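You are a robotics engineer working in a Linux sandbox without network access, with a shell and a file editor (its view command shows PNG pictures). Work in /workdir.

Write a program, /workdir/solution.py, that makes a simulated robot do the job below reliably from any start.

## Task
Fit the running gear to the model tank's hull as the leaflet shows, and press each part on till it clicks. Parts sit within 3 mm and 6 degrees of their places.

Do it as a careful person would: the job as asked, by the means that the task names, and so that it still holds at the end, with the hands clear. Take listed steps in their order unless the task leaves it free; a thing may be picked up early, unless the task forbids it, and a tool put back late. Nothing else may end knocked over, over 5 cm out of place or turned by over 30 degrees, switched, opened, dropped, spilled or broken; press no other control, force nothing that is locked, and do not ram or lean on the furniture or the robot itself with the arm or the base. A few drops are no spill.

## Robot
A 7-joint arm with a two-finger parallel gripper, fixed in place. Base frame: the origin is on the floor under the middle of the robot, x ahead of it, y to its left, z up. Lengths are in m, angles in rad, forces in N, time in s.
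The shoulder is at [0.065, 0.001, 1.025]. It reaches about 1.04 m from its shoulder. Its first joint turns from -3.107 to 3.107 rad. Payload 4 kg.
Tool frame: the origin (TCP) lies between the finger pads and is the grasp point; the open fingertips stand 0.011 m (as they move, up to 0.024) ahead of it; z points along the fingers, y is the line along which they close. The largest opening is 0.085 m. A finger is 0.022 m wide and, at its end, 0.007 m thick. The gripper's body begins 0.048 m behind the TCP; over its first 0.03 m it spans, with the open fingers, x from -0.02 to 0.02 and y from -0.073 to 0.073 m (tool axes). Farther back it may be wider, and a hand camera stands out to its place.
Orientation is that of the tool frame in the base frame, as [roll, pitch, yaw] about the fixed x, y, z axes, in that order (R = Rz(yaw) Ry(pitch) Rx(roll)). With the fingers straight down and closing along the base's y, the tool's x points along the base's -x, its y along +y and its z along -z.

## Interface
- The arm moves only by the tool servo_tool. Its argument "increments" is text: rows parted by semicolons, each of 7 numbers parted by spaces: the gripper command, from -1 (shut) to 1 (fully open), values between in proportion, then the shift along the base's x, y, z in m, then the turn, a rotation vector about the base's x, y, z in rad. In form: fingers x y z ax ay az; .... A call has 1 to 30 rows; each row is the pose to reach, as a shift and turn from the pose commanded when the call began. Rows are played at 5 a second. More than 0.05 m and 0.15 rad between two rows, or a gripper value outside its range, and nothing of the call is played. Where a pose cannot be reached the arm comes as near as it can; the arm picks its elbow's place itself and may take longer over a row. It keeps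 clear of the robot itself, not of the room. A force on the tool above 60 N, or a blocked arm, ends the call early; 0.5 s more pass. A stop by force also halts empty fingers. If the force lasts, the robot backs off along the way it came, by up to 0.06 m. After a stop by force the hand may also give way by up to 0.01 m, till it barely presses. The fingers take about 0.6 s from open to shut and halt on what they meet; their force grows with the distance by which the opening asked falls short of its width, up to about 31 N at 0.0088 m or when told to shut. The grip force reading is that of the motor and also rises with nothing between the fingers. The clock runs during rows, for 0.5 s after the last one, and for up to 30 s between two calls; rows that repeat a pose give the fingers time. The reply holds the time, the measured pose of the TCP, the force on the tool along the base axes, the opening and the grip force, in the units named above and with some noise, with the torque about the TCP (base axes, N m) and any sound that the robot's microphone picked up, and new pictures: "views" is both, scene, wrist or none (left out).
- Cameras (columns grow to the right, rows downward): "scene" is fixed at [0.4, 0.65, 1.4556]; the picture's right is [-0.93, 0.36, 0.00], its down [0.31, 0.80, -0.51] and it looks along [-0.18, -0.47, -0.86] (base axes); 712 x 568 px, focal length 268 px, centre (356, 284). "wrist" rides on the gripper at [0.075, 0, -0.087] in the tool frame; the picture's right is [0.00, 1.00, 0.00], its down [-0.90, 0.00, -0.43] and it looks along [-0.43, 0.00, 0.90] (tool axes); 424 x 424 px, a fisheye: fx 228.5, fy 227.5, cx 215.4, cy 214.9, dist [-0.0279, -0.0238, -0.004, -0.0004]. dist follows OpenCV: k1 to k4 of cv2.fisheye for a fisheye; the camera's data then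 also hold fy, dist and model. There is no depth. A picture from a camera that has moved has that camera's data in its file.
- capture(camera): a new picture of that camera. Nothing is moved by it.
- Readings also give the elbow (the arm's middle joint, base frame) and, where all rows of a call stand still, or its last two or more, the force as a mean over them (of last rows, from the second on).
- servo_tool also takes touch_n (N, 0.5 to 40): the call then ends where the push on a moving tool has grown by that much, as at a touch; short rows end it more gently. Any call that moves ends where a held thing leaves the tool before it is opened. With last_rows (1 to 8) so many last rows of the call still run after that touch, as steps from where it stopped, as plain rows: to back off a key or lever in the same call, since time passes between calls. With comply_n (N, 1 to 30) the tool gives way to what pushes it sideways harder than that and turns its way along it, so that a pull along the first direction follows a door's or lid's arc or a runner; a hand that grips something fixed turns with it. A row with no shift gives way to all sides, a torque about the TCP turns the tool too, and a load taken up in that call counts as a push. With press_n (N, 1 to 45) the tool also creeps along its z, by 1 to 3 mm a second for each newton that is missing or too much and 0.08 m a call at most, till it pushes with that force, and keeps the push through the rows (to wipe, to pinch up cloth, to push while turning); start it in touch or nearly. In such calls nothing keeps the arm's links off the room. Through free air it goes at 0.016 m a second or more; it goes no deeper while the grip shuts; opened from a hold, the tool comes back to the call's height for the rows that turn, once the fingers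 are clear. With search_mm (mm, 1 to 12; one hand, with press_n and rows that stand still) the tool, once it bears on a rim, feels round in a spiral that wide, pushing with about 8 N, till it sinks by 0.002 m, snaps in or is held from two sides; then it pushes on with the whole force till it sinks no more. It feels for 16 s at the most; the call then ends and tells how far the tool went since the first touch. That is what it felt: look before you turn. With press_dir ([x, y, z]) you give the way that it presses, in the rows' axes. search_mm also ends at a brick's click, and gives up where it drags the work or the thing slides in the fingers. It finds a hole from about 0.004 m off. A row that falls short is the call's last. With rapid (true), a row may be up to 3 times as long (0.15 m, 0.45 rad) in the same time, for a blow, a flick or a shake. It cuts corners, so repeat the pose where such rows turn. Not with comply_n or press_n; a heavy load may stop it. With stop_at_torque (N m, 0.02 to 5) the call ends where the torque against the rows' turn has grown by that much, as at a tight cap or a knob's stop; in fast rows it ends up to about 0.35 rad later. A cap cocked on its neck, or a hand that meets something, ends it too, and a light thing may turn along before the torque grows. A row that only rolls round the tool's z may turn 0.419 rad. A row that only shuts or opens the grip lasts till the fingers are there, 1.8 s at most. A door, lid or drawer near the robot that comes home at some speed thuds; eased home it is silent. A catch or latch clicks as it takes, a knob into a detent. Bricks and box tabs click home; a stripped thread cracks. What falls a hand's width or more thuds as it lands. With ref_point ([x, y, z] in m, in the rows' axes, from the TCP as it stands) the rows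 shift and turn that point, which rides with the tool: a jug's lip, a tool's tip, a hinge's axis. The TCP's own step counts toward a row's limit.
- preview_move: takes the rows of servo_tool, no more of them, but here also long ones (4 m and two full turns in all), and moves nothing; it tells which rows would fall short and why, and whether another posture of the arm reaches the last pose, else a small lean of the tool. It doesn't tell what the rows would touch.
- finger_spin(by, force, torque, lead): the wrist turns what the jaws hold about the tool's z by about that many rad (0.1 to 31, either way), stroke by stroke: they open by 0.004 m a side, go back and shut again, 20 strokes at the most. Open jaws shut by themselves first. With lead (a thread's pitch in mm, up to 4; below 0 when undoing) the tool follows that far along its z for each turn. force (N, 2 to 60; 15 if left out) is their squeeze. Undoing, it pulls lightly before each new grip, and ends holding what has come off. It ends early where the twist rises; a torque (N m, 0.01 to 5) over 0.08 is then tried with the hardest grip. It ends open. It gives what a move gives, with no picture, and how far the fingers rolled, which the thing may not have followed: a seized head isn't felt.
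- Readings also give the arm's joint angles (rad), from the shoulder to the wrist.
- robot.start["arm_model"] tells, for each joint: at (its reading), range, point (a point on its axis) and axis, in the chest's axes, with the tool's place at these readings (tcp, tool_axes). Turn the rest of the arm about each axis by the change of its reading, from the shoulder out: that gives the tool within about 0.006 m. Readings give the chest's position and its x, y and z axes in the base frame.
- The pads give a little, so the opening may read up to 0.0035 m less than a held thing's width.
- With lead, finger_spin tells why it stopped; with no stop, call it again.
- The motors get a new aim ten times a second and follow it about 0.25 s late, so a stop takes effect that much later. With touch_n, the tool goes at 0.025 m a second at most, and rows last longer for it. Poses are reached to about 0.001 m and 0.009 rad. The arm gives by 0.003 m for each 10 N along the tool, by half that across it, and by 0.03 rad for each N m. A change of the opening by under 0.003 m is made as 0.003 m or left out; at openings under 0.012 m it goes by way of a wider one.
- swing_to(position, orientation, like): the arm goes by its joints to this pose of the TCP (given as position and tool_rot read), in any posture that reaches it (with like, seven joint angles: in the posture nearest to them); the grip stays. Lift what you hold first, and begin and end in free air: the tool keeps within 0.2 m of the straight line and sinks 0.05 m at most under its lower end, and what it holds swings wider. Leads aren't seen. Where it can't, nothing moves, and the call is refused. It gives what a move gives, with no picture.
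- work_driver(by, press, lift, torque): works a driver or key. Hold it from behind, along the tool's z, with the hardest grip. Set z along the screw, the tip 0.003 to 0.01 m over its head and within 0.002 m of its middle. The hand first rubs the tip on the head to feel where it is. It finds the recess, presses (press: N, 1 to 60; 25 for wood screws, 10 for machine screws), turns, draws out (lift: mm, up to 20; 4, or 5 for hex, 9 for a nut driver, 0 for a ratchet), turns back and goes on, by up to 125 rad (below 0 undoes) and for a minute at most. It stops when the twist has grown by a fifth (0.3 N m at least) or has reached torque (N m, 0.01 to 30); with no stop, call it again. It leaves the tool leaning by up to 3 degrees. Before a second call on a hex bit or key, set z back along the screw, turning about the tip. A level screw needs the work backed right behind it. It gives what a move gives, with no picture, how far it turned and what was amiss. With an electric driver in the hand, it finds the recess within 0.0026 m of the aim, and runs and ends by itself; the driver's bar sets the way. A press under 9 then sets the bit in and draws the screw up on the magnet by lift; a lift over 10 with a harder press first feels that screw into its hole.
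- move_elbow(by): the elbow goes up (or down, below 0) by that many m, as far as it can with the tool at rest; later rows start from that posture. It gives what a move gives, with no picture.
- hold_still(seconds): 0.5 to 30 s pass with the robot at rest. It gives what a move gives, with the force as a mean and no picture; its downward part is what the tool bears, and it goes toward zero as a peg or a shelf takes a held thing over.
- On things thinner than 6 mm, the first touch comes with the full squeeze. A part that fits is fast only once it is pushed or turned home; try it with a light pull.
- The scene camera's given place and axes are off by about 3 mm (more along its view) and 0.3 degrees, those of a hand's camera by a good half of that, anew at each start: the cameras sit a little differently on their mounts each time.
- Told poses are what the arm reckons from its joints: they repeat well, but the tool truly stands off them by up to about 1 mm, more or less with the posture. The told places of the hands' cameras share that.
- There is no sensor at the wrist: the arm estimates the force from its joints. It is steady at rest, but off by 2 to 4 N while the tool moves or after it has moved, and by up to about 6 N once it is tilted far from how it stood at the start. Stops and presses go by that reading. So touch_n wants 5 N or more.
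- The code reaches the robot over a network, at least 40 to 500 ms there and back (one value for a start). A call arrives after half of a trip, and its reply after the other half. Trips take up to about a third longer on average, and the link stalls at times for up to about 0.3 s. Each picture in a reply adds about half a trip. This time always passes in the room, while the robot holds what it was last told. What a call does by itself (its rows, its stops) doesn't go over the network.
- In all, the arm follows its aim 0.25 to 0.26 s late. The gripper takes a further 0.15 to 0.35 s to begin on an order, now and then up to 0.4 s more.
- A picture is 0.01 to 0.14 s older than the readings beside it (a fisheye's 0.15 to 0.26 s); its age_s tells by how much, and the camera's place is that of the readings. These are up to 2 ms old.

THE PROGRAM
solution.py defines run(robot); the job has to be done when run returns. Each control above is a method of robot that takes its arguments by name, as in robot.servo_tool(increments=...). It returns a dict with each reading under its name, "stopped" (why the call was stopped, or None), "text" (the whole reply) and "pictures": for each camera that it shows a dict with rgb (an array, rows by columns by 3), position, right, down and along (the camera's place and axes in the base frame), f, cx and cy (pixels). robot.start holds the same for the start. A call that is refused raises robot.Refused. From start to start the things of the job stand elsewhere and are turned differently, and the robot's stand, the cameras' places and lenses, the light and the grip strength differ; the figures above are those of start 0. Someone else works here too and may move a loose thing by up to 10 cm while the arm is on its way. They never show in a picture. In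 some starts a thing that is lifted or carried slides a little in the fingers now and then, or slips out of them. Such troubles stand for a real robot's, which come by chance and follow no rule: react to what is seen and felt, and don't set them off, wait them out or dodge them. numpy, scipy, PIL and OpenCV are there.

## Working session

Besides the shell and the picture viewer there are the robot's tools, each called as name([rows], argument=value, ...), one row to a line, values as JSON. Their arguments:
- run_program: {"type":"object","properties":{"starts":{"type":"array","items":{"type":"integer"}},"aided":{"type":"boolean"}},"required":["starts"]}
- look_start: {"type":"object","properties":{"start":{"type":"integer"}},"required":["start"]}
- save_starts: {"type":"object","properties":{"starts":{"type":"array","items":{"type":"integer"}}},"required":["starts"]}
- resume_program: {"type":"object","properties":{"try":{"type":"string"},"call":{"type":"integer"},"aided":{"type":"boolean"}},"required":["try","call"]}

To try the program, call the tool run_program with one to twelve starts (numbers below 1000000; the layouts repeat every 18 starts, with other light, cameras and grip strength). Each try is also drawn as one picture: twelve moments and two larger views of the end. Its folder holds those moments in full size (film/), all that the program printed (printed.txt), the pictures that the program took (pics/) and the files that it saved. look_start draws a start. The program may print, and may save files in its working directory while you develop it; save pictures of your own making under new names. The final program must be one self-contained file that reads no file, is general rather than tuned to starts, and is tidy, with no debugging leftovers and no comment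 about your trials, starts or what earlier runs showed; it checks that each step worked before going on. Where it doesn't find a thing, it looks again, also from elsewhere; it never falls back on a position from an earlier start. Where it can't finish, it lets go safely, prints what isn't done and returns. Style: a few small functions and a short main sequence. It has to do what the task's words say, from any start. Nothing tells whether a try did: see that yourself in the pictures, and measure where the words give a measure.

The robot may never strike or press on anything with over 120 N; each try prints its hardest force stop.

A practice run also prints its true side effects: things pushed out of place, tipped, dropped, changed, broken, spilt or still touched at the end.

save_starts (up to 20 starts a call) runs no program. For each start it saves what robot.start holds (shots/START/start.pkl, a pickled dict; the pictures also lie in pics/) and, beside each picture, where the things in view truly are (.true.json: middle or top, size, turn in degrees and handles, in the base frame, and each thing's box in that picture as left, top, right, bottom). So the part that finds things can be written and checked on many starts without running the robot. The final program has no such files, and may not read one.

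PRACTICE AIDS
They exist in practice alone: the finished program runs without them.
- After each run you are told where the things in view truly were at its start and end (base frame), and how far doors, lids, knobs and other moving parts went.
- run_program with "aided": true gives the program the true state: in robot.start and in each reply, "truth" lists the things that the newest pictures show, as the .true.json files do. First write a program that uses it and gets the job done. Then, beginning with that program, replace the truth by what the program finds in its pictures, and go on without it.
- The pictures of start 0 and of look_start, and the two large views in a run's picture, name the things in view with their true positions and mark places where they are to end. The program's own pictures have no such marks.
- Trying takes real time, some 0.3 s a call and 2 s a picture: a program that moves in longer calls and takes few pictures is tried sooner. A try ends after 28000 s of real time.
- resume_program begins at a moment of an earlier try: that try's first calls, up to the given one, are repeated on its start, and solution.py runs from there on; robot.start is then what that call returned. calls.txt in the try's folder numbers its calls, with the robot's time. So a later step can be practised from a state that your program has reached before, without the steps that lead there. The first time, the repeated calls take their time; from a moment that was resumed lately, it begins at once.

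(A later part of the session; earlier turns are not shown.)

```bash
cd /workdir && ls && ls dev && wc -l dev/main.py && sed -n 1,330p dev/main.py
```

```text
dev
pics
runs
shots
solution.py
start0
v
cal_grid.pkl
cal_true.pkl
cam.py
data.py
drops.py
e1.py
e2.py
e3.py
ed.py
lg
lib0.py
lib1.py
main.py
main_v1.py
main_v2.py
main_v3.py
main_v4.py
main_v5.py
mk.sh
mont.py
p1_vision.py
p2_parts.py
picks.py
py
rec.py
rl.py
sets.py
show.py
state.py
sum
t_rest.py
x_drop.py
x_drop2.py
940 dev/main.py
"""Fit the running gear to the model tank's hull.

Lengths are in mm and poses are 4 x 4 matrices. Most poses are in the board's frame: origin in the middle of
the mat, x along the hull toward the sprocket, y away from the robot, z up. A part's frame has its origin at
the mouth of its bore and z along the bore.
"""
from collections import namedtuple
from contextlib import suppress
from functools import partial

import cv2
import numpy as np
from numpy.linalg import inv, norm
from scipy import ndimage
from scipy.spatial.transform import Rotation


class Trouble(Exception):
    """A step did not work."""


class Shortfall(Trouble):
    """The hand did not get where it was sent."""


class Slip(Trouble):
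    """A held part has left the fingers."""


# ---------------------------------------------------------------- geometry

X, Y, Z = np.eye(3)


def dot(first, second):
    return np.einsum("...i,...i", first, second)


def unit(vectors):
    return vectors / (norm(vectors, axis=-1, keepdims=True) + 1e-12)


def wrap(angle):
    return (angle + np.pi) % (2 * np.pi) - np.pi


def lattice(*axes):
    """All combinations of the given values, one to a row."""
    return np.stack(np.meshgrid(*axes, indexing="ij"), -1).reshape(-1, len(axes))


def rigid(shift=(0, 0, 0), turn=(0, 0, 0)):
    """Poses from shifts and rotation vectors."""
    shift, turn = np.broadcast_arrays(shift, turn)
    pose = np.zeros((shift.size // 3, 4, 4))
    pose[:, :3, :3] = Rotation.from_rotvec(np.array(turn, float).reshape(-1, 3)).as_matrix()
    pose[:, :3, 3], pose[:, 3, 3] = shift.reshape(-1, 3), 1
    return pose.reshape(shift.shape[:-1] + (4, 4))


def turned(axis, degrees):
    return rigid(turn=np.multiply.outer(np.radians(degrees), axis))


def shifted(axis, length):
    return rigid(np.multiply.outer(length, axis))


def downward(place, heading):
    """The pose of a tool that points down, with its camera toward the heading."""
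    return rigid(place) @ turned(Z, heading) @ turned(X, 180)


def righted(tool):
    return downward(tool[:3, 3], np.degrees(np.arctan2(tool[1, 0], tool[0, 0])))


def apply(pose, points):
    return points @ np.swapaxes(pose[..., :3, :3], -1, -2) + pose[..., None, :3, 3]


def tilt(pose):
    """Degrees between a pose's z axis and straight up."""
    return np.degrees(np.arccos(np.clip(pose[..., 2, 2], -1, 1)))


def maximise(score, spread, rounds, count=60):
    """The parameters with the best score, by an evolution strategy that starts at zero."""
    random = np.random.default_rng(0)
    mean, cover = np.zeros(len(spread)), np.eye(len(spread))
    for _ in range(rounds):
        steps = random.standard_normal((count // 2, len(spread))) @ np.linalg.cholesky(cover).T
        steps = np.vstack([0 * mean, steps, -steps])
        best = steps[np.argsort(-score((mean + steps) * spread))[:count // 6]]
        mean, cover = mean + best.mean(0), 0.4 * cover + 0.6 * best.T @ best / len(best)
    return mean * spread


# A block is an upright obstacle: middle x and y, half length and breadth, rounding, top, lean toward y.

def post(place, radius, top):
    return place[0], place[1], 0, 0, radius, top, 0


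def beside(points, block):
    """Level distance from a block's wall, negative inside it."""
    x, y, length, breadth, rounding, _, lean = map(float, block)
    along = np.abs(points[..., 0] - x) - length
    across = np.abs(points[..., 1] - y - lean * points[..., 2]) - breadth
    outside = np.sqrt(np.maximum(along, 0) ** 2 + np.maximum(across, 0) ** 2)
    return outside + np.minimum(np.maximum(along, across), 0) - rounding


# ---------------------------------------------------------------- the kit

# Colours as log(red / green) and log(green / blue) after white balance; DARK goes by brightness instead.
MAT, WOOD, GREY, GREEN, YELLOW, RED, DARK = range(7)
HUES = np.float32([(-.2, -.27), (.19, .24), (.035, -.055), (-.01, .2), (.21, .42), (.62, .1)])

# A shape is a list of contour points: place, tangent, normals of the two faces that meet there, colour, sort.
CREASE, SMOOTH, PAINT = range(3)


def contour(points, outward, colour, slopes=(0, 90), sort=CREASE):
    faces = [outward * np.cos(slope) + Z * np.sin(slope) for slope in np.radians(slopes)]
    return np.hstack([points, np.cross(Z, outward), *faces, np.tile((colour, sort), (len(points), 1))])


def polygon(corners, height, colour, count):
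    starts = np.insert(np.array(corners, float), 2, height, axis=1)
    sides = np.roll(starts, -1, axis=0) - starts
    points = starts[:, None] + sides[:, None] * (np.arange(count)[:, None] + 0.5) / count
    return contour(points.reshape(-1, 3), np.repeat(unit(np.cross(sides, Z)), count, axis=0), colour)


def rim(radius, height, colour, slopes=(0, 90), sort=CREASE):
    """A round contour; a negative radius makes it the edge of a hole."""
    outward = turned(Z, np.linspace(0, 360, int(10 + 2 * abs(radius)), endpoint=False))[:, :3, 0]
    return contour(outward * radius + Z * height, outward, colour, slopes, sort)


def patch(radius, height, colour):
    return rim(radius, height, colour, (90, 90), PAINT)


def underside(radius, colour):
    return patch(radius, 0, colour) * np.r_[np.tile((1, -1, -1), 4), 1, 1]


def drum(radius, height, colour):
    return np.vstack([rim(radius, 0, colour, (-90, 0)), rim(radius, height, colour)])


def lobed_drum(radius, height, colour):
    body, lobe = drum(radius, height, colour), drum(7.3, height, colour)
    lobe[:, :3] += 20 * LOBE
    return np.vstack([body[body[:, :3] @ LOBE < 15], lobe[lobe[:, :3] @ LOBE > 15]])


def domed_drum(radius, height, colour):
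    flanks = [rim(radius, share * height, colour, (0, 0), SMOOTH) for share in (0.25, 0.5, 0.75)]
    for flank in flanks:
        flank[:, 3:6], flank[:, 9:12] = Z, np.roll(flank[:, 6:9], 1, axis=0)
    dome = [rim(share * radius, height + rise, colour, slopes, SMOOTH)
            for share, rise, slopes in ((1, 0, (0, 50)), (0.72, 2.3, (50, 75)), (0.3, 3.3, (75, 90)))]
    return np.vstack([rim(radius, 0, colour, (-90, 0)), *flanks, *dome])


# wall: height of the round wall that is gripped; bare: how much of its foot the fingertips leave free;
# rests: about how many degrees from upright it can lie. Inner and idler wheels are alike on both sides.
Part = namedtuple("Part", "name radius wall height bare rests colour shape")
Seat = namedtuple("Seat", "part place pin")

LOBE = turned(Z, 168)[:3, 0]
INNER = Part("inner road wheel", 21.8, 11, 11, 1.5, (0, 20, 90), RED,
             np.vstack([drum(21.8, 11.5, DARK), patch(19.6, 11, RED), patch(3.1, 12, DARK)]))
OUTER = Part("outer road wheel", 21.8, 11, 16, 2, (0, 20, 90, 170), YELLOW,
             np.vstack([drum(21.8, 11.5, DARK), patch(19.2, 11, YELLOW), underside(19.2, YELLOW),
                        underside(2.4, DARK), underside(2.6, DARK)]))
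IDLER = Part("idler wheel", 18.5, 11, 12, 2, (0, 20, 90), GREY,
             np.vstack([drum(18.5, 11, GREY), rim(-14.7, 11, GREY), rim(-2.5, 12, GREY)]))
HOUSING = Part("final drive housing", 16.5, 9, 20, 4.5, (0, 140), GREEN,
               np.vstack([lobed_drum(16.2, 9, GREEN), patch(3.7, 20, GREY), underside(5, DARK)]))
SPROCKET = Part("drive sprocket", 22.5, 11, 20, 1.5, (0, 20, 90, 160), GREY,
                np.vstack([drum(20.7, 11.5, GREY), patch(2.4, 20, GREY), patch(2.6, 20, GREY),
                           underside(3.9, DARK), underside(4.1, DARK)]))
COVER = Part("sprocket hub cover", 10, 8.5, 12, 2, (0, 90, 180), YELLOW, domed_drum(9.7, 8.7, YELLOW))

SEATS = [*(Seat(INNER, (x, 18, 96), 9) for x in (-105, -49, 7, 63)),
         *(Seat(OUTER, (x, 18, 109), 9) for x in (-77, -21, 35, 91)),
         Seat(IDLER, (-144.3, 50, 99), 9), Seat(HOUSING, (138, 53.8, 88), 5),
         Seat(SPROCKET, (138, 53.8, 99), 9), Seat(COVER, (138, 53.8, 113), 7)]

MAT_EDGE = polygon([(-330, -140), (330, -140), (330, 140), (-330, 140)], 0, MAT, 30)
HULL_EDGE = polygon([(-161, 77), (-161, 42), (-143, 20), (120, 20), (161, 46), (156, 77)], 88, YELLOW, 15)[:-15]
RULING = np.vstack([lattice(np.arange(-320, 321, 10), np.arange(-128.5, 130, 3.1), 0),
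                    lattice(np.arange(-318.5, 320, 3.1), np.arange(-130, 131, 10), 0)])
STANDS = [(48, -82), *((side * x, y) for side in (-1, 1)
                       for x, y in ((220, -12), (220, 68), (296, -4), (296, 76), (130, -82)))]
GROUND = [(0, 0, 900, 900, 0, -11, 0), (0, 0, 330, 140, 0, 0, 0), (0, 46, 120, 58, 0, 6, 0),
          (-38, -82, 9, 9, 0, 7, 0), *(post(place, 6.8, 7) for place in STANDS)]
FIXTURE = [*GROUND, *(post(place, 3, 16) for place in STANDS), post((-38, -82), 7, 13),
           (0, 49, 161, 29, 0, 88, 0), (0, 77, 161, 2, 0, 91, 0), (0, 46, 100, 52, 0, 70, 0),
           *(post(place, 5, place[2] + pin) for _, place, pin in SEATS[:9])]
TANK = (0, 44, 160, 44, 8, 124, 0)
ALOFT = 60


# ---------------------------------------------------------------- seeing

def sample(image, pixels):
    return cv2.remap(image, *pixels, cv2.INTER_LINEAR, borderMode=cv2.BORDER_REPLICATE)


def camera_pose(picture):
    pose = rigid(1000 * np.array(picture["position"]))
    pose[:3, :3] = np.transpose([picture[axis] for axis in ("right", "down", "along")])
    return pose


class View:
    """A picture with its camera's pose, as log brightness (tone) and as shares of the kit's colours."""

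    def __init__(self, picture, pose, white=0):
        self.picture, self.pose = picture, pose
        smooth = cv2.GaussianBlur(np.asarray(picture["rgb"], np.float32), (0, 0), 0.6)
        self.tone = np.log(smooth + 4) - np.float32(white)
        distance = np.square(np.diff(self.tone, axis=2)[:, :, None] + HUES).sum(3)
        near = np.exp((distance.min(2, keepdims=True) - distance) / 0.012)
        dark = np.clip(-0.4 - self.tone.max(2), 0, 0.6) / 0.6
        self.colours = np.dstack([near / near.sum(2, keepdims=True), dark]).transpose(2, 0, 1).copy()

    def pixels(self, points, poses=np.eye(4)[None]):
        """Columns and rows of points that ride on the given poses."""
        lens = self.picture
        x, y, z = np.moveaxis(apply(np.float32(inv(self.pose) @ poses), np.float32(points)), -1, 0)
        if lens.get("model") == "fisheye":
            off = np.sqrt(x * x + y * y) + 1e-6
            angle = np.minimum(np.arctan2(off, z), 1.3)
            scale = angle * np.polyval(np.float32([*lens["dist"][::-1], 1]), angle * angle) / off
        else:
            scale = 1 / np.maximum(z, 1e-3)
        return (np.float32(x * scale * lens["f"] + lens["cx"]),
                np.float32(y * scale * lens.get("fy", lens["f"]) + lens["cy"]))

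    def open_field(self, pixels):
        """Which pixels of the hand camera lie inside its circle and above the fingers."""
        right, down = pixels[0] - self.picture["cx"], pixels[1] - self.picture["cy"]
        return (np.hypot(right, down) < 200) & (down < 25)

    def match(self, shape, poses, blur=1):
        """How well a shape's contours lie on this picture's edges and colour borders, for each of its poses."""
        shape = np.float32(shape)
        points, tangent, first, second = np.hsplit(shape[:, :12], 4)
        colour, sort = shape[:, 12:].T
        ray = np.float32(inv(poses) @ self.pose)[:, None, :3, 3] - points
        length = np.sqrt(dot(ray, ray))
        facing = dot(ray, first) / length, dot(ray, second) / length
        border = (facing[0] * facing[1] < 0) | (sort == PAINT)
        across = np.cross(tangent, ray)
        stretch = np.sqrt(dot(across, across)) / length + 1e-6
        weight = stretch * np.where(sort == SMOOTH, border, np.clip(5 * np.maximum(*facing), 0, 1))
        outward = np.where(sort == PAINT, 1, np.sign(dot(across, first + second)))
        across *= (outward / stretch * np.resize((0.8, 1.2, 2), len(shape)) * blur / self.picture["f"])[..., None]
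        inside, outside = self.pixels(points - across, poses), self.pixels(points + across, poses)
        step = sample(self.tone, inside) - sample(self.tone, outside)
        score = 1 - 0.7 / (np.sqrt(dot(step, step)) + 0.7)
        for each in np.unique(colour).astype(int):
            share = self.colours[each]
            score += 0.4 * (border & (colour == each)) * (sample(share, inside) - sample(share, outside))
        return dot(score, weight) / (weight.sum(1) + 1e-6)


def match(views, shape, poses, blur=1):
    return np.mean([view.match(shape, poses, blur) for view in views], axis=0)


def level(change):
    """Poses from a shift and a turn about z."""
    return rigid(change[..., :3], change[..., 3:4] * Z)


def spot_mat(picture):
    """The blue mat's rough pose in the base frame, or None if the picture does not show it."""
    view = View(picture, camera_pose(picture))
    blue = view.tone[..., 2] - view.tone[..., 0]
    step = MAT_EDGE[:, 6:9] * np.resize((3, 10, 25), (len(MAT_EDGE), 1))

    def contrast(boards):
        inside, outside = (sample(blue, view.pixels(MAT_EDGE[:, :3] + side * step, boards)) for side in (-1, 1))
        return np.clip(inside - outside, -0.5, 0.5).mean(1)

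    places = lattice(np.arange(-800, 801, 25), np.arange(-800, 801, 25), BENCH_HEIGHT)
    boards = rigid(places[abs(norm(places[:, :2], axis=1) - 550) < 250]) @ turned(Z, np.arange(0, 180, 6))[:, None]
    board = boards.reshape(-1, 4, 4)[np.argmax([contrast(row) for row in boards])]
    board = board @ level(maximise(lambda change: contrast(board @ level(change)), (12, 12, 8, 0.04), 25))
    if board[:2, 1] @ board[:2, 3] < 0:
        board = board @ turned(Z, 180)
    return board if contrast(board[None])[0] > 0.23 else None


def white_level(view):
    """The tone midway between the mat's and the table's."""
    strips = (lattice(np.arange(-200, 201, 4), y, z) for y, z in (((-110, 120), 0), ((-165, 160), -11)))
    return np.mean([np.median(sample(view.tone, view.pixels(strip))[0], axis=0) for strip in strips], axis=0)


def ruling_match(view):
    """A function that tells how well the mat's ruled lines lie on this picture's, for poses of the board."""
    light = view.tone.mean(2)
    ridges = np.clip(light - cv2.GaussianBlur(light, (0, 0), 1.5), -0.1, 0.1)
    ridges *= ndimage.minimum_filter(view.colours[MAT] > 0.6, 7)
    lines = RULING[(sample(ridges, view.pixels(RULING))[0] != 0) & (norm(RULING - view.pose[:3, 3], axis=1) < 340)]
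    return lambda boards: sample(ridges, view.pixels(lines, boards)).mean(1) if len(lines) else 0


def calibrate(views, mount):
    """The board's offset and the camera's true pose on the tool, from views of the board and the open fingers.

    The outlines of the mat and the hull tell which ruled line is which; the ruled lines then give the fine fit.
    """
    edges, rulings = np.vstack([MAT_EDGE, HULL_EDGE]), [ruling_match(view) for view in views]

    def mounted(change):
        return mount @ rigid(change[..., 4:7], change[..., 7:])

    def score(blur, start, step):
        total = -2000 * np.square((start + step)[:, 7:]).sum(1)
        for view, ruling in zip(views, rulings):
            tools = view.pose @ inv(mounted(start + step))
```

```bash
cd /workdir && sed -n 330,680p dev/main.py
```

```text
            tools = view.pose @ inv(mounted(start + step))
            boards = tools @ mount @ inv(view.pose) @ level(start + step)
            total += view.match(edges, boards, blur) if blur else 60 * ruling(boards)
            total += sum(0.2 * view.match(PAD_EDGE, tools @ pad, max(blur, 1)) for pad in PADS)
        return total

    best = np.zeros(10)
    for blur, board, camera in ((3, 4, 0), (3, 2, 2), (1.5, 1, 1), (0, 0.7, 0.7), (0, 0.5, 0.5)):
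        spread = np.repeat((board, board / 400, camera, camera / 400), (3, 1, 3, 3))
        best += maximise(partial(score, blur, best), spread, 25, 96)
    return level(best), mounted(best)


CELL = 2
CHART = np.dstack(np.meshgrid(np.arange(-470, 471, CELL), np.arange(-220, 321, CELL), 8, indexing="ij"))


def chart(views):
    """The colours on the bench as seen from straight above, with the tank left out."""
    total, weights = 0, 1e-6
    for view in views:
        pixels, ray = view.pixels(CHART), view.pose[:3, 3] - CHART
        clear = [beside(CHART + ray * height / ray[..., 2:], TANK) > 0 for height in (0, 40, 80, 110)]
        weight = view.open_field(pixels) * np.all(clear, axis=0) * unit(ray)[..., 2] ** 16
        total, weights = total + weight * [sample(share, pixels) for share in view.colours], weights + weight
    return total / weights


def leaflet_blocks(colours):
    """Leaning blocks that hold the white leaflet behind the board."""
    paper = ndimage.minimum_filter(colours[GREY] + colours[GREEN] > 0.6, (27, 2)) & (CHART[..., 1] > 145)
    feet = [CHART[column, paper[column].argmax()] for column in range(0, len(paper), 15) if paper[column].any()]
    return [(x, y + 200, 55, 200, 0, 260, 0.45) for x, y, _ in feet]


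def blobs(colours, part):
    """Places on the chart with a patch of the part's colour and size, the clearest first."""
    distance = CELL * np.hypot(*np.mgrid[-16:17, -16:17])
    disc, ring = distance < 0.85 * part.radius, abs(distance - part.radius - 3) < 3
    share = colours[part.colour]
    score = cv2.filter2D(share, -1, disc / disc.sum() - 1.3 * ring / ring.sum())
    peaks = (score == ndimage.maximum_filter(score, 15)) & (score > 0.25)
    peaks &= (abs(CHART[..., 0]) < 440) & (CHART[..., 1] > -188) & (CHART[..., 1] < 240)
    return list(CHART[peaks][np.argsort(-score[peaks])])


def perch(views, part, fitted):
    """The place on top of the tank where a dropped part most likely lies, apart from the filled seats."""
    places = lattice(range(-165, 166, 3), range(0, 82, 3), range(88, 120, 6))
    for seat in fitted:
        places = places[norm(places - seat.place, axis=1) > 10]
    weights = [view.open_field(view.pixels(places))[0] * unit(view.pose[:3, 3] - places)[:, 2] ** 4 + 1e-6
               for view in views]
    scores = np.average([view.match(part.shape[::2], rigid(places), 2) for view in views], 0, weights)
    return places[scores.argmax()] + Z * part.wall / 2


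def settled(part, poses):
    """The poses raised or lowered till the part just bears on what is under it."""
    foot = rim(part.radius - 0.5, 0, part.colour)[::2, :3]
    points = apply(poses, np.vstack([part.shape[:, :3], *(foot * share for share in np.arange(0.1, 1, 0.08))]))
    near = [block for block in GROUND if beside(poses[0, :3, 3], block) < 60]
    ground = np.max([np.where(beside(points, block) < 0, block[5], -99) for block in near], axis=0)
    return shifted(Z, (ground - points[..., 2]).max(-1)) @ poses


def refine(part, views, pose, blur=1):
    """The merit and pose of the nearby pose that fits best. On the bench it has to rest, and the lower wins."""
    middle, aloft = shifted(Z, 6), pose[2, 3] > ALOFT

    def posed(change):
        poses = rigid(change[:, :3]) @ pose @ middle @ rigid(turn=change[:, 3:]) @ inv(middle)
        return poses if aloft else settled(part, poses)

    def merit(poses):
        return match(views, part.shape, poses, blur) - (0 if aloft else 0.013) / blur * (poses @ middle)[:, 2, 3]

    spread = np.multiply((1, 1, aloft, 0.07, 0.07, 0.08 * (part is HOUSING)), blur)
    best = posed(maximise(lambda change: merit(posed(change)), spread, 14 if blur == 1 else 7)[None])
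    return merit(best)[0], best[0]


def recognise(part, views, place, tumbled):
    """The pose in which the part fits best near a place. Only the cover tips over without a tumble."""
    tips = [tip for tip in part.rests if tumbled or tip < (100 if part is COVER else 45)]
    spin, tip = lattice(range(0, 360, 45), tips).T
    seeds = rigid(place) @ turned(Z, spin) @ turned(Y, tip) @ shifted(Z, -part.wall / 2)
    rough = sorted((refine(part, views, seed, 2.5) for seed in seeds), key=lambda found: -found[0])
    finest = (refine(part, views, pose) for _, pose in rough[:16 if part is COVER or tumbled else 4])
    return max(finest, key=lambda found: found[0] - (tilt(found[1]) > tips[-1] + 45))[1]


def shows(views, part, pose, blur=1):
    least = 0.53 if pose[2, 3] > ALOFT else 0.33 if part is SPROCKET or part is COVER else 0.45
    return match(views, part.shape, pose[None], blur)[0] > least


def hull_offset(views):
    """How the hull has been shifted in its cradle, if by enough to be told."""
    views, best = [view for view in views if view.open_field(view.pixels(HULL_EDGE[:, :3])).mean() > 0.3], np.zeros(4)
    for blur in (3, 1):
        best += maximise(lambda step: match(views, HULL_EDGE, level(best + step), blur), (blur, blur, 0, blur / 150), 14)
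    if not match(views, HULL_EDGE, level(best)[None])[0] > 0.22:
        raise Trouble("the hull is not on its cradle")
    return level(best * (norm(best * (1, 1, 0, 150)) > 1.6))


def sag(view, part, pose):
    """How far below a pose a held part has slid in the fingers."""
    shifts = lattice(*2 * [np.arange(-1, 1.1, 0.5)], np.arange(-10, 0.1, 0.5))
    scores = view.match(part.shape, rigid(shifts) @ pose, blur=2) - 0.02 * np.square(shifts[:, :2]).sum(1)
    return -shifts[scores.argmax(), 2]


# ---------------------------------------------------------------- the arm

SHOULDER = np.array([62, 0, 1025])
UPPER_ARM, FOREARM, HAND = 421, 314, 310
NEAREST, FARTHEST = 262, 715
BENCH_HEIGHT = 750
CRUISE = 165
WIDEST = 85
PAD_EDGE = polygon([(-11, -16), (9, -16), (9, 9.3), (-11, 9.3)], -42.65, DARK, 12)[24:]
PADS = turned(X, 90), np.diag([1, -1, 1, 1]) @ turned(X, 90)
Posture = namedtuple("Posture", "stretch bend roll twisted")


def fingertip(width):
    """How far the fingertips stand ahead of the tool's origin at an opening."""
    return np.interp(width, (0, 20, 44, 60, 85), (24.8, 25, 23, 20, 11.8))


class Arm:
    """The robot, moved and read in the board's frame."""

    def __init__(self, robot):
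        self.robot, self.reply, self.opening = robot, robot.start, WIDEST
        self.board, self.white, self.clicked = np.eye(4), 0, False
        self.mount = inv(self.pose) @ camera_pose(self.reply["pictures"]["wrist"])

    @property
    def pose(self):
        turn = Rotation.from_euler("xyz", self.reply["tool_rot"]).as_rotvec()
        return inv(self.board) @ rigid(1000 * np.array(self.reply["position"]), turn)

    @property
    def width(self):
        return 1000 * self.reply["width"]

    def call(self, control, **arguments):
        try:
            self.reply = getattr(self.robot, control)(**arguments)
        except self.robot.Refused as refusal:
            raise Trouble(f"the robot refused a move: {refusal}") from refusal
        self.clicked |= "snap" in str(self.reply.get("heard"))
        if "left the tool" in str(self.reply["stopped"]) and not self.clicked:
            raise Slip("it has slipped out")

    def posture(self, poses):
        """For tool poses with the elbow up: the wrist's distance from the shoulder, its bend, and its roll
        both without and with the twist that a sideways lean gives the forearm."""
        x, y, z, origin = np.moveaxis((self.board @ poses)[..., :3, :], -1, 0)
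        wrist = origin - HAND * z - SHOULDER
        stretch, hinge = norm(wrist, axis=-1), unit(np.cross(Z, wrist))
        dip = np.arccos(np.clip((FOREARM ** 2 + stretch ** 2 - UPPER_ARM ** 2) / (2 * FOREARM * stretch), -1, 1))
        forearm = Rotation.from_rotvec(hinge * dip[..., None]).apply(unit(wrist))
        fold = np.cross(forearm, z)
        rolls = (np.arctan2(dot(x, axis), -dot(y, axis)) for axis in (hinge, fold + 0.3 * hinge))
        return Posture(stretch, np.arctan2(dot(fold, hinge), dot(forearm, z)), *rolls)

    def strain(self, poses):
        """A cost for tool poses near or beyond the arm's limits."""
        stretch, bend, roll, twisted = self.posture(poses)
        beyond = np.maximum(np.maximum(NEAREST - stretch, stretch - FARTHEST + 5), 100 * (bend - 1.85))
        wound = np.maximum(abs(roll), abs(twisted)) - 2.1
        turning = abs(roll - self.posture(self.pose).roll)
        return 5 * beyond.clip(0) + 25 * (0.2 - bend).clip(0) + 40 * wound.clip(0) ** 2 + 0.1 * turning

    def above(self, pose):
        """The pose at cruising height over a pose, leant as far as the arm's reach asks for."""
        pose = shifted(Z, max(0, CRUISE - pose[2, 3])) @ pose
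        outward = unit(np.cross(pose[:3, 3] - apply(inv(self.board), SHOULDER)[0], Z))
        leant = pose @ turned(outward @ pose[:3, :3], sorted(range(-40, 41), key=abs))
        stretch = self.posture(leant).stretch
        return leant[np.argmax((NEAREST < stretch) & (stretch < FARTHEST))]

    def path(self, goal, unwind=False):
        """Rows to a goal. With unwind the hand rolls the way round that keeps its last joint in range."""
        start = self.pose
        axis = np.cross(start[:3, 2], goal[:3, 2])
        swing = unit(axis) * np.arctan2(norm(axis), start[:3, 2] @ goal[:3, 2])
        rest = inv(rigid(turn=swing) @ start) @ goal
        roll = np.arctan2(rest[1, 0], rest[0, 0])
        if unwind:
            joint = self.reply["joint angles"][6]
            wanted = joint + wrap(self.posture(start).roll - joint) - self.posture(goal).roll
            roll = wanted + wrap(roll - wanted)
        shift = goal[:3, 3] - start[:3, 3]
        count = 1 + int(max(norm(shift) / 40, (norm(swing) + abs(roll)) / 0.14))
        share = np.arange(1, count + 1)[:, None] / count
        poses = rigid(turn=share * swing) @ start @ rigid(turn=share * roll * Z)
        poses[:, :3, 3] = start[:3, 3] + share * shift
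        return poses

    def play(self, poses, **options):
        start, poses = self.board @ self.pose, self.board @ np.array(poses)
        turns = Rotation.from_matrix(poses[:, :3, :3] @ start[:3, :3].T).as_rotvec()
        rows = np.insert(np.hstack([(poses - start)[:, :3, 3] / 1000, turns]), 0, 2 * self.opening / WIDEST - 1, 1)
        text = ";".join(" ".join(f"{value:.5f}" for value in row) for row in rows)
        self.call("servo_tool", increments=text, **options)

    def move(self, goal, unwind=False, leeway=3, **options):
        """Go straight to a goal. Where the arm is in its own way, its elbow is raised and it tries again."""
        for attempt in range(6):
            rows = self.path(goal, unwind)
            self.play(rows[:30], **options)
            miss, stopped = inv(goal) @ self.pose, self.reply["stopped"]
            if norm(miss[:3, 3]) < leeway and Rotation.from_matrix(miss[:3, :3]).magnitude() < 0.04:
                return
            if stopped and "robot's body" not in stopped:
                break
            if stopped or attempt and len(rows) <= 30:
                with suppress(Trouble):
                    self.call("move_elbow", by=0.15)
        raise Shortfall(f"the hand fell short of its aim ({stopped or 'out of reach'})")

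    def rise(self):
        """Go straight up to cruising height, righting a leaning hand on the way if the arm cannot otherwise."""
        if self.pose[2, 3] < CRUISE - 9:
            try:
                self.move(self.above(self.pose), leeway=8)
            except Shortfall:
                self.move(self.above(righted(self.pose)), leeway=8, touch_n=15)

    def travel(self, goal):
        """Go up, and across to the cruising pose over a goal."""
        self.rise()
        self.move(self.above(goal), unwind=True, leeway=8)

    def swing(self, goal):
        """Go toward a goal, and into a plain posture with the elbow up if the joints find a way there."""
        pose = self.board @ goal
        plain = [float(np.arctan2(*(pose[:3, 3] - SHOULDER)[1::-1])), 0.25, 0, 1.4, 0, 1.5, 0]
        angles = Rotation.from_matrix(pose[:3, :3]).as_euler("xyz").tolist()
        for _ in range(2):
            with suppress(Trouble):
                return self.call("swing_to", position=(pose[:3, 3] / 1000).tolist(), orientation=angles, like=plain)
            with suppress(Trouble):
                self.travel(goal)

    def fingers(self, opening):
        self.opening = opening
        self.play([self.pose] * 2)

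    def feel(self, goal):
        """Go toward a goal, and tell whether something held the hand back."""
        self.play(self.path(goal), touch_n=8)
        return bool(self.reply["stopped"])

    def press(self, force, **options):
        """Press straight down, unless the click has come already."""
        if not self.clicked:
            self.play([self.pose] * 7, press_n=force, press_dir=[0, 0, -1], **options)

    def look(self):
        self.play([self.pose] * 2, views="wrist")
        return View(self.reply["pictures"]["wrist"], self.pose @ self.mount, self.white)


# ---------------------------------------------------------------- planning

def hand_points(*widths):
    """Points on the hand's outside in the tool's frame, with the fingers at the given openings."""
    sections = ((0, 11, 7), (8, 11, 10), (18, 11, 15), (28, 14, 23), (38, 20, 30))
    half = [lattice(np.linspace(-breadth, breadth, 5), (width / 2, width / 2 + thick), fingertip(width) - back)
            for width in widths for back, breadth, thick in sections]
    half += [lattice((-20, 0, 20), np.linspace(15, 63 + max(widths) / 8, 4), (-40, -78)),
             lattice((-62, -45, 62, 82, 102), (0, 17), (-80, -120)), lattice((60, 92), (0, 45), -150)]
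    body = [rim(46, z, DARK)[::3, :3] for z in (-85, -120, -170, -230, -300)]
    return np.float32(np.vstack([*half, np.vstack(half) * (1, -1, 1), *body]))


def overlap(poses, points, blocks):
    """How deep the hand comes into the blocks' margins, for each pose. The margins widen up from the fingertips."""
    margin = np.minimum(1 + 0.07 * (points[:, 2].max() - points[:, 2]), 6)
    placed = apply(np.float32(poses), points)
    gaps = [(np.maximum(beside(placed, block) - 1.5, placed[..., 2] - block[5]) - margin).min(1) for block in blocks]
    return np.maximum(-np.min(gaps, axis=0), 0)


def choose(arm, bench, poses, cost, points):
    """Index of the cheapest tool pose that is within reach and clear of all things, or None."""
    lean = 180 - tilt(poses)
    cost = cost + arm.strain(poses) + 0.03 * lean + 10 * (lean - 52).clip(0)
    for snag in bench.snags:
        alike = np.exp(-2 * np.square(poses - snag)[:, :3, :3].sum((1, 2)))
        cost += 12 * alike * (norm((poses - snag)[:, :2, 3], axis=1) < 50)
    order, blocks, best, least = np.argsort(cost), bench.blocks(), None, 100
    for batch in np.array_split(order, 1 + len(order) // 200):
        if cost[batch[0]] >= least:
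            break
        depth = overlap(poses[batch], points, blocks)
        total = cost[batch] + np.where(depth < 2, 8 * depth, np.inf)
        if total.min() < least:
            best, least = batch[total.argmin()], total.min()
    return best


def grips(part):
    """Tool poses in a part's frame that pinch it across its round wall, and their costs."""
    pitches = np.r_[3:15:3, 16:150:5]
    spin, pitch, slack, slide = lattice(range(0, 360, 10), np.r_[0, pitches, -pitches], range(5), (0, -4, 4, -7, 7)).T
    bite = np.interp(abs(pitch), (20, 60), (part.wall / 2 - part.bare, 5)) - slack
    poses = (shifted(Z, part.wall / 2) @ turned(Z, spin) @ turned(Y, pitch) @ turned(X, 180)
             @ shifted(X, slide) @ shifted(Z, bite - fingertip(2 * part.radius)))
    cost = 0.25 * abs(pitch) + 0.5 * slack ** 2 + 3 * bite.clip(max=0) ** 2 + 0.12 * slide ** 2
    if part is HOUSING:
        along, across, _ = abs(apply(inv(poses), 20 * LOBE[None])[:, 0].T)
        room = np.hypot((along - 11).clip(0), (part.radius - across).clip(0))
        cost += np.where(room < 8.8, np.inf, 0.1 * across)
    return poses, cost


def set_downs(part, hold, spots):
    """Tool poses that bring a held part down on one of the spots, and their costs."""
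    spot, spin, lean, drop = lattice(range(len(spots)), range(0, 360, 20), range(-51, 52, 3), (0, 2, 4, 7)).T
    poses = turned(Z, spin) @ turned(Y, lean) @ turned(X, 180)
    outline = apply(poses @ hold, part.shape[::4, :3])
    poses[:, :2, 3] = spots[spot, :2] - outline[..., :2].mean(1)
    poses[:, 2, 3] = drop - outline[..., 2].min(1)
    return poses, 0.2 * tilt(poses @ hold) + 0.6 * drop + 0.1 * spot


# ---------------------------------------------------------------- the job

class Bench:
    """What is known of the work."""

    def __init__(self):
        self.hull, self.fitted, self.loose, self.leaflet = np.eye(4), [], [], []
        self.disturbed = False  # whether something has moved since the last survey
        self.tumbled = set()    # names of the parts that have fallen
        self.snags = []         # tool poses where a step for the present seat failed

    def note(self, views):
        colours = chart(views)
        self.hull, self.leaflet, self.disturbed = hull_offset(views), leaflet_blocks(colours), False
        wanted = {seat.part.name: seat.part for seat in SEATS[len(self.fitted):]}
        self.loose = [(part, place) for part in wanted.values() for place in blobs(colours, part)
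                      if all(beside(place, block) > 0 for block in self.leaflet)]
```

```bash
cd /workdir && sed -n 680,1100p dev/main.py
```

```text
    def places(self, part):
        return [place for kind, place in self.loose if kind is part]

    def forget(self, pose):
        self.loose = [(part, place) for part, place in self.loose if norm(place[:2] - pose[:2, 3]) > 24]

    def blocks(self):
        wheels = [post(place, part.radius, place[2] + part.wall) for part, place, _ in self.fitted]
        hubs = [post(place, 6, place[2] + part.height) for part, place, _ in self.fitted]
        loose = [post(place, norm(part.shape[:, :2], axis=1).max() + 3, 24) for part, place in self.loose]
        return FIXTURE + self.leaflet + wheels + hubs + loose

    def free_spots(self, near):
        """Roomy places on the mat, the handiest first."""
        spots = lattice(np.arange(-280, 281, 10), np.arange(-110, 101, 10), 0)
        room = np.min([beside(spots, block) for block in self.blocks() if block[5] > 0], axis=0)
        room = np.minimum(np.minimum(room, 42), beside(spots, TANK) - 40)
        return spots[np.argsort(norm(spots - near, axis=1) / 100 - room)[:24:4]]


def find_board(arm):
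    """Find the mat in the scene picture, or else by looking round, and look at it from above."""
    guesses = [turned(Z, bearing) @ rigid((0, 500, BENCH_HEIGHT)) for bearing in (-90, -45, -135, 0, -180)]
    for guess in (spot_mat(arm.reply["pictures"]["scene"]), *guesses):
        if guess is not None:
            arm.board = guess
            arm.swing(downward((0, -75, 350), 90))
            picture = arm.look().picture
            board = spot_mat(picture)
            if board is not None:
                arm.board = board
                arm.white = white_level(View(picture, arm.pose @ arm.mount))
                return
    raise Trouble("the mat is nowhere in sight")


def look_from(arm, stations):
    """Views from cruising height, one for each x, y and heading, or from as near as the arm gets."""
    arm.rise()
    arm.opening, views = WIDEST, []
    for x, y, heading in stations:
        with suppress(Trouble):
            arm.travel(downward((x, y, CRUISE), heading))
        views.append(arm.look())
    return views


def survey(arm, wide=False):
    xs, ys = ((-310, -130, 50, 230, 390), (120, -130)) if wide else ((-220, -40, 140, 320), (100, -90))
    return look_from(arm, [(x, ys[0], 180) for x in xs] + [(-x, ys[1], 0) for x in xs])


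def take_stock(arm, bench):
    views = survey(arm)
    offset, mount = calibrate(views, arm.mount)
    for view in views:
        view.pose = inv(offset) @ view.pose @ inv(arm.mount) @ mount
    arm.board, arm.mount = arm.board @ offset, mount
    bench.note(views)


def inspect(arm, place):
    """Three views of a place from different sides."""
    heading = 0 if arm.pose[0, 0] > 0 else 180
    stations = place + apply(turned(Z, heading), np.array([(35, 0, 0), (-125, 100, 0), (-125, -100, 0)]))
    low, high = -210, 135
    if abs(place[0]) < 230:
        low, high = (low, -20) if place[1] < 0 else (80, high) if place[1] > 90 else (low, high)
    return look_from(arm, [(x, np.clip(y, low, high), heading) for x, y, _ in stations])


def likely_places(arm, bench, part):
    """Where to look for a part. After a new survey the places that have changed come first."""
    if not bench.disturbed:
        yield from bench.places(part)[:4]
    for wide in (False, True):
        known, views = bench.places(part), survey(arm, wide)
        bench.note(views)
        places = [(place, any(norm(place - old) < 15 for old in known)) for place in bench.places(part)[:6]]
        yield from (place for place, same in places if not same)
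        if part.name in bench.tumbled:
            yield perch(views, part, bench.fitted)
        yield from (place for place, same in places if same)


def locate(arm, bench, part):
    """The pose of a loose part of this kind, with the views that show it."""
    for place in likely_places(arm, bench, part):
        views = inspect(arm, place)
        pose = recognise(part, views, place, part.name in bench.tumbled)
        if shows(views, part, pose) and all(norm(pose[:3, 3] - seat.place) > 7 for seat in bench.fitted):
            bench.forget(pose)
            return pose, views
    raise Trouble("it is nowhere in sight")


def holds(arm, part):
    return arm.opening == 0 and arm.reply["gripper_force"] > 8 and abs(arm.width - 2 * part.radius) < 3.5


def let_go(arm):
    arm.fingers(min(arm.width + 8, WIDEST))


def reach_for(arm, bench, part, pose):
    """Bring the open hand near a part. Gives the grip that is planned, in the part's frame."""
    options, cost = grips(part)
    arm.opening = 2 * part.radius + 11
    best = choose(arm, bench, pose @ options, cost, hand_points(2 * part.radius, arm.opening))
    if best is None:
        raise Trouble("there is no room to grip it")
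    approach = pose @ options[best] @ shifted(Z, -24)
    arm.travel(approach)
    arm.move(approach, touch_n=12)
    return options[best]


def draw_off(arm):
    """Lift a gripped part gently. One that sticks on its stand is kept under a light pull till it comes free."""
    clear = shifted(Z, 12) @ arm.pose
    arm.feel(clear)
    for _ in range(20):
        if (clear - arm.pose)[2, 3] < 3:
            return
        arm.play([arm.pose] * 30, press_n=12, press_dir=[0, 0, 1])
    let_go(arm)
    raise Trouble("it sticks")


def pick(arm, bench, part):
    """Grip and lift a loose part. Gives its pose in the tool's frame."""
    pose, views = locate(arm, bench, part)
    for _ in range(2):
        grip = reach_for(arm, bench, part, pose)
        views += [arm.look()] * 2
        guess, pose = pose, refine(part, views, pose)[1]
        if not shows(views[-1:], part, pose, blur=3):
            raise Trouble("it has moved")
        if tilt(inv(guess) @ pose) < 8:
            break
    arm.move(pose @ grip, touch_n=8)
    arm.fingers(0)
    if not holds(arm, part):
        raise Trouble("the fingers missed it")
    hold = inv(arm.pose) @ pose
    draw_off(arm)
    return shifted(Y, -hold[1, 3]) @ hold


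def lay_down(arm, bench, part, hold):
    """Put a held part on the mat, as flat as the hand can."""
    poses, cost = set_downs(part, hold, bench.free_spots(arm.pose[:3, 3]))
    best = choose(arm, bench, poses, cost, hand_points(2 * part.radius, 2 * part.radius + 8))
    if best is None:
        raise Trouble("there is no room to put it down")
    arm.travel(poses[best])
    arm.move(poses[best], leeway=9, touch_n=8)
    let_go(arm)
    bench.loose.insert(0, (part, (poses[best] @ hold)[:3, 3]))


def seating(arm, bench, seat, hold):
    """The tool's pose that puts a held part on its seat, or None if it needs a better grip."""
    part = seat.part
    poses = bench.hull @ rigid(seat.place) @ turned(Z, np.arange(0, 1 if part is HOUSING else 360, 5)) @ inv(hold)
    best = choose(arm, bench, poses, 3 * abs(poses[:, 1, 0]), hand_points(2 * part.radius, 2 * part.radius + 8))
    return None if best is None or tilt(hold) < 166 else poses[best]


def put_on(arm, seat, hold, goal):
    """Carry a held part to its pin and slide it on, feeling round for the pin if it does not enter at once."""
    arm.travel(goal)
    arm.move(shifted(Z, seat.pin + 12) @ goal)
    view = arm.look()
    if not holds(arm, seat.part):
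        raise Slip("it has slipped out")
    goal = shifted(Z, sag(view, seat.part, arm.pose @ hold)) @ goal
    arm.feel(goal)
    for options in ({}, {"search_mm": 4}):
        if (arm.pose - goal)[2, 3] > 3.8:
            arm.press(12, **options)
    if (arm.pose - goal)[2, 3] > 3.8 and not arm.clicked:
        raise Trouble("it does not find its pin")


def push_from_above(arm, part, pose):
    """Press on a part's face with both fingertips, one on each side of its hub."""
    arm.rise()
    arm.opening = max(2 * part.radius - 20, 1)
    touch = righted(arm.pose)
    touch[:3, 3] = pose[:3, 3] + Z * (part.wall + fingertip(arm.opening))
    arm.travel(touch)
    arm.feel(touch)
    for force in (24, 36):
        arm.press(force)
    arm.rise()


def press_home(arm, part, hold):
    """Press the part that is held on its pin till it clicks, or else till it holds against a light pull."""
    grip = arm.pose
    arm.press(22)
    let_go(arm)
    if not arm.clicked:
        push_from_above(arm, part, grip @ hold)
    if not arm.clicked:
        arm.fingers(2 * part.radius + 8)
        arm.move(grip, touch_n=8)
        arm.fingers(0)
        if not arm.feel(shifted(Z, 12) @ grip):
            raise Trouble("it does not click")
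        let_go(arm)


def fit(arm, bench, seat):
    """Fill a seat. A part that is held askew or does not go on is laid on the mat and gripped anew."""
    part, hold, bench.snags, arm.clicked = seat.part, None, [], False
    for tries_left in reversed(range(10)):
        try:
            if hold is not None and holds(arm, part):
                lay_down(arm, bench, part, hold)
            if not tries_left:
                break
            hold = pick(arm, bench, part)
            goal = seating(arm, bench, seat, hold)
            if goal is not None:
                put_on(arm, seat, hold, goal)
                press_home(arm, part, hold)
                return bench.fitted.append(seat)
        except Trouble as trouble:
            print(f"{part.name}: {trouble}")
            bench.snags.append(arm.pose)
            if isinstance(trouble, Slip):
                bench.tumbled.add(part.name)
            if not holds(arm, part):
                let_go(arm)
                bench.disturbed = True
    raise Trouble(f"the {part.name} would not go on")


def stand_clear(arm):
    """Lower what is still held till it bears, let go, and raise the hand."""
    with suppress(Trouble):
        if arm.opening == 0:
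            arm.feel(shifted(Z, 10 - arm.pose[2, 3]) @ arm.pose)
            let_go(arm)
        arm.rise()
        arm.move(arm.above(shifted(Z, 60) @ arm.pose))


def run(robot):
    arm, bench = Arm(robot), Bench()
    try:
        find_board(arm)
        take_stock(arm, bench)
        for seat in SEATS:
            fit(arm, bench, seat)
    except Trouble as trouble:
        print(f"Stopped: {trouble}. Not fitted:", ", ".join(seat.part.name for seat in SEATS[len(bench.fitted):]))
    stand_clear(arm)
```

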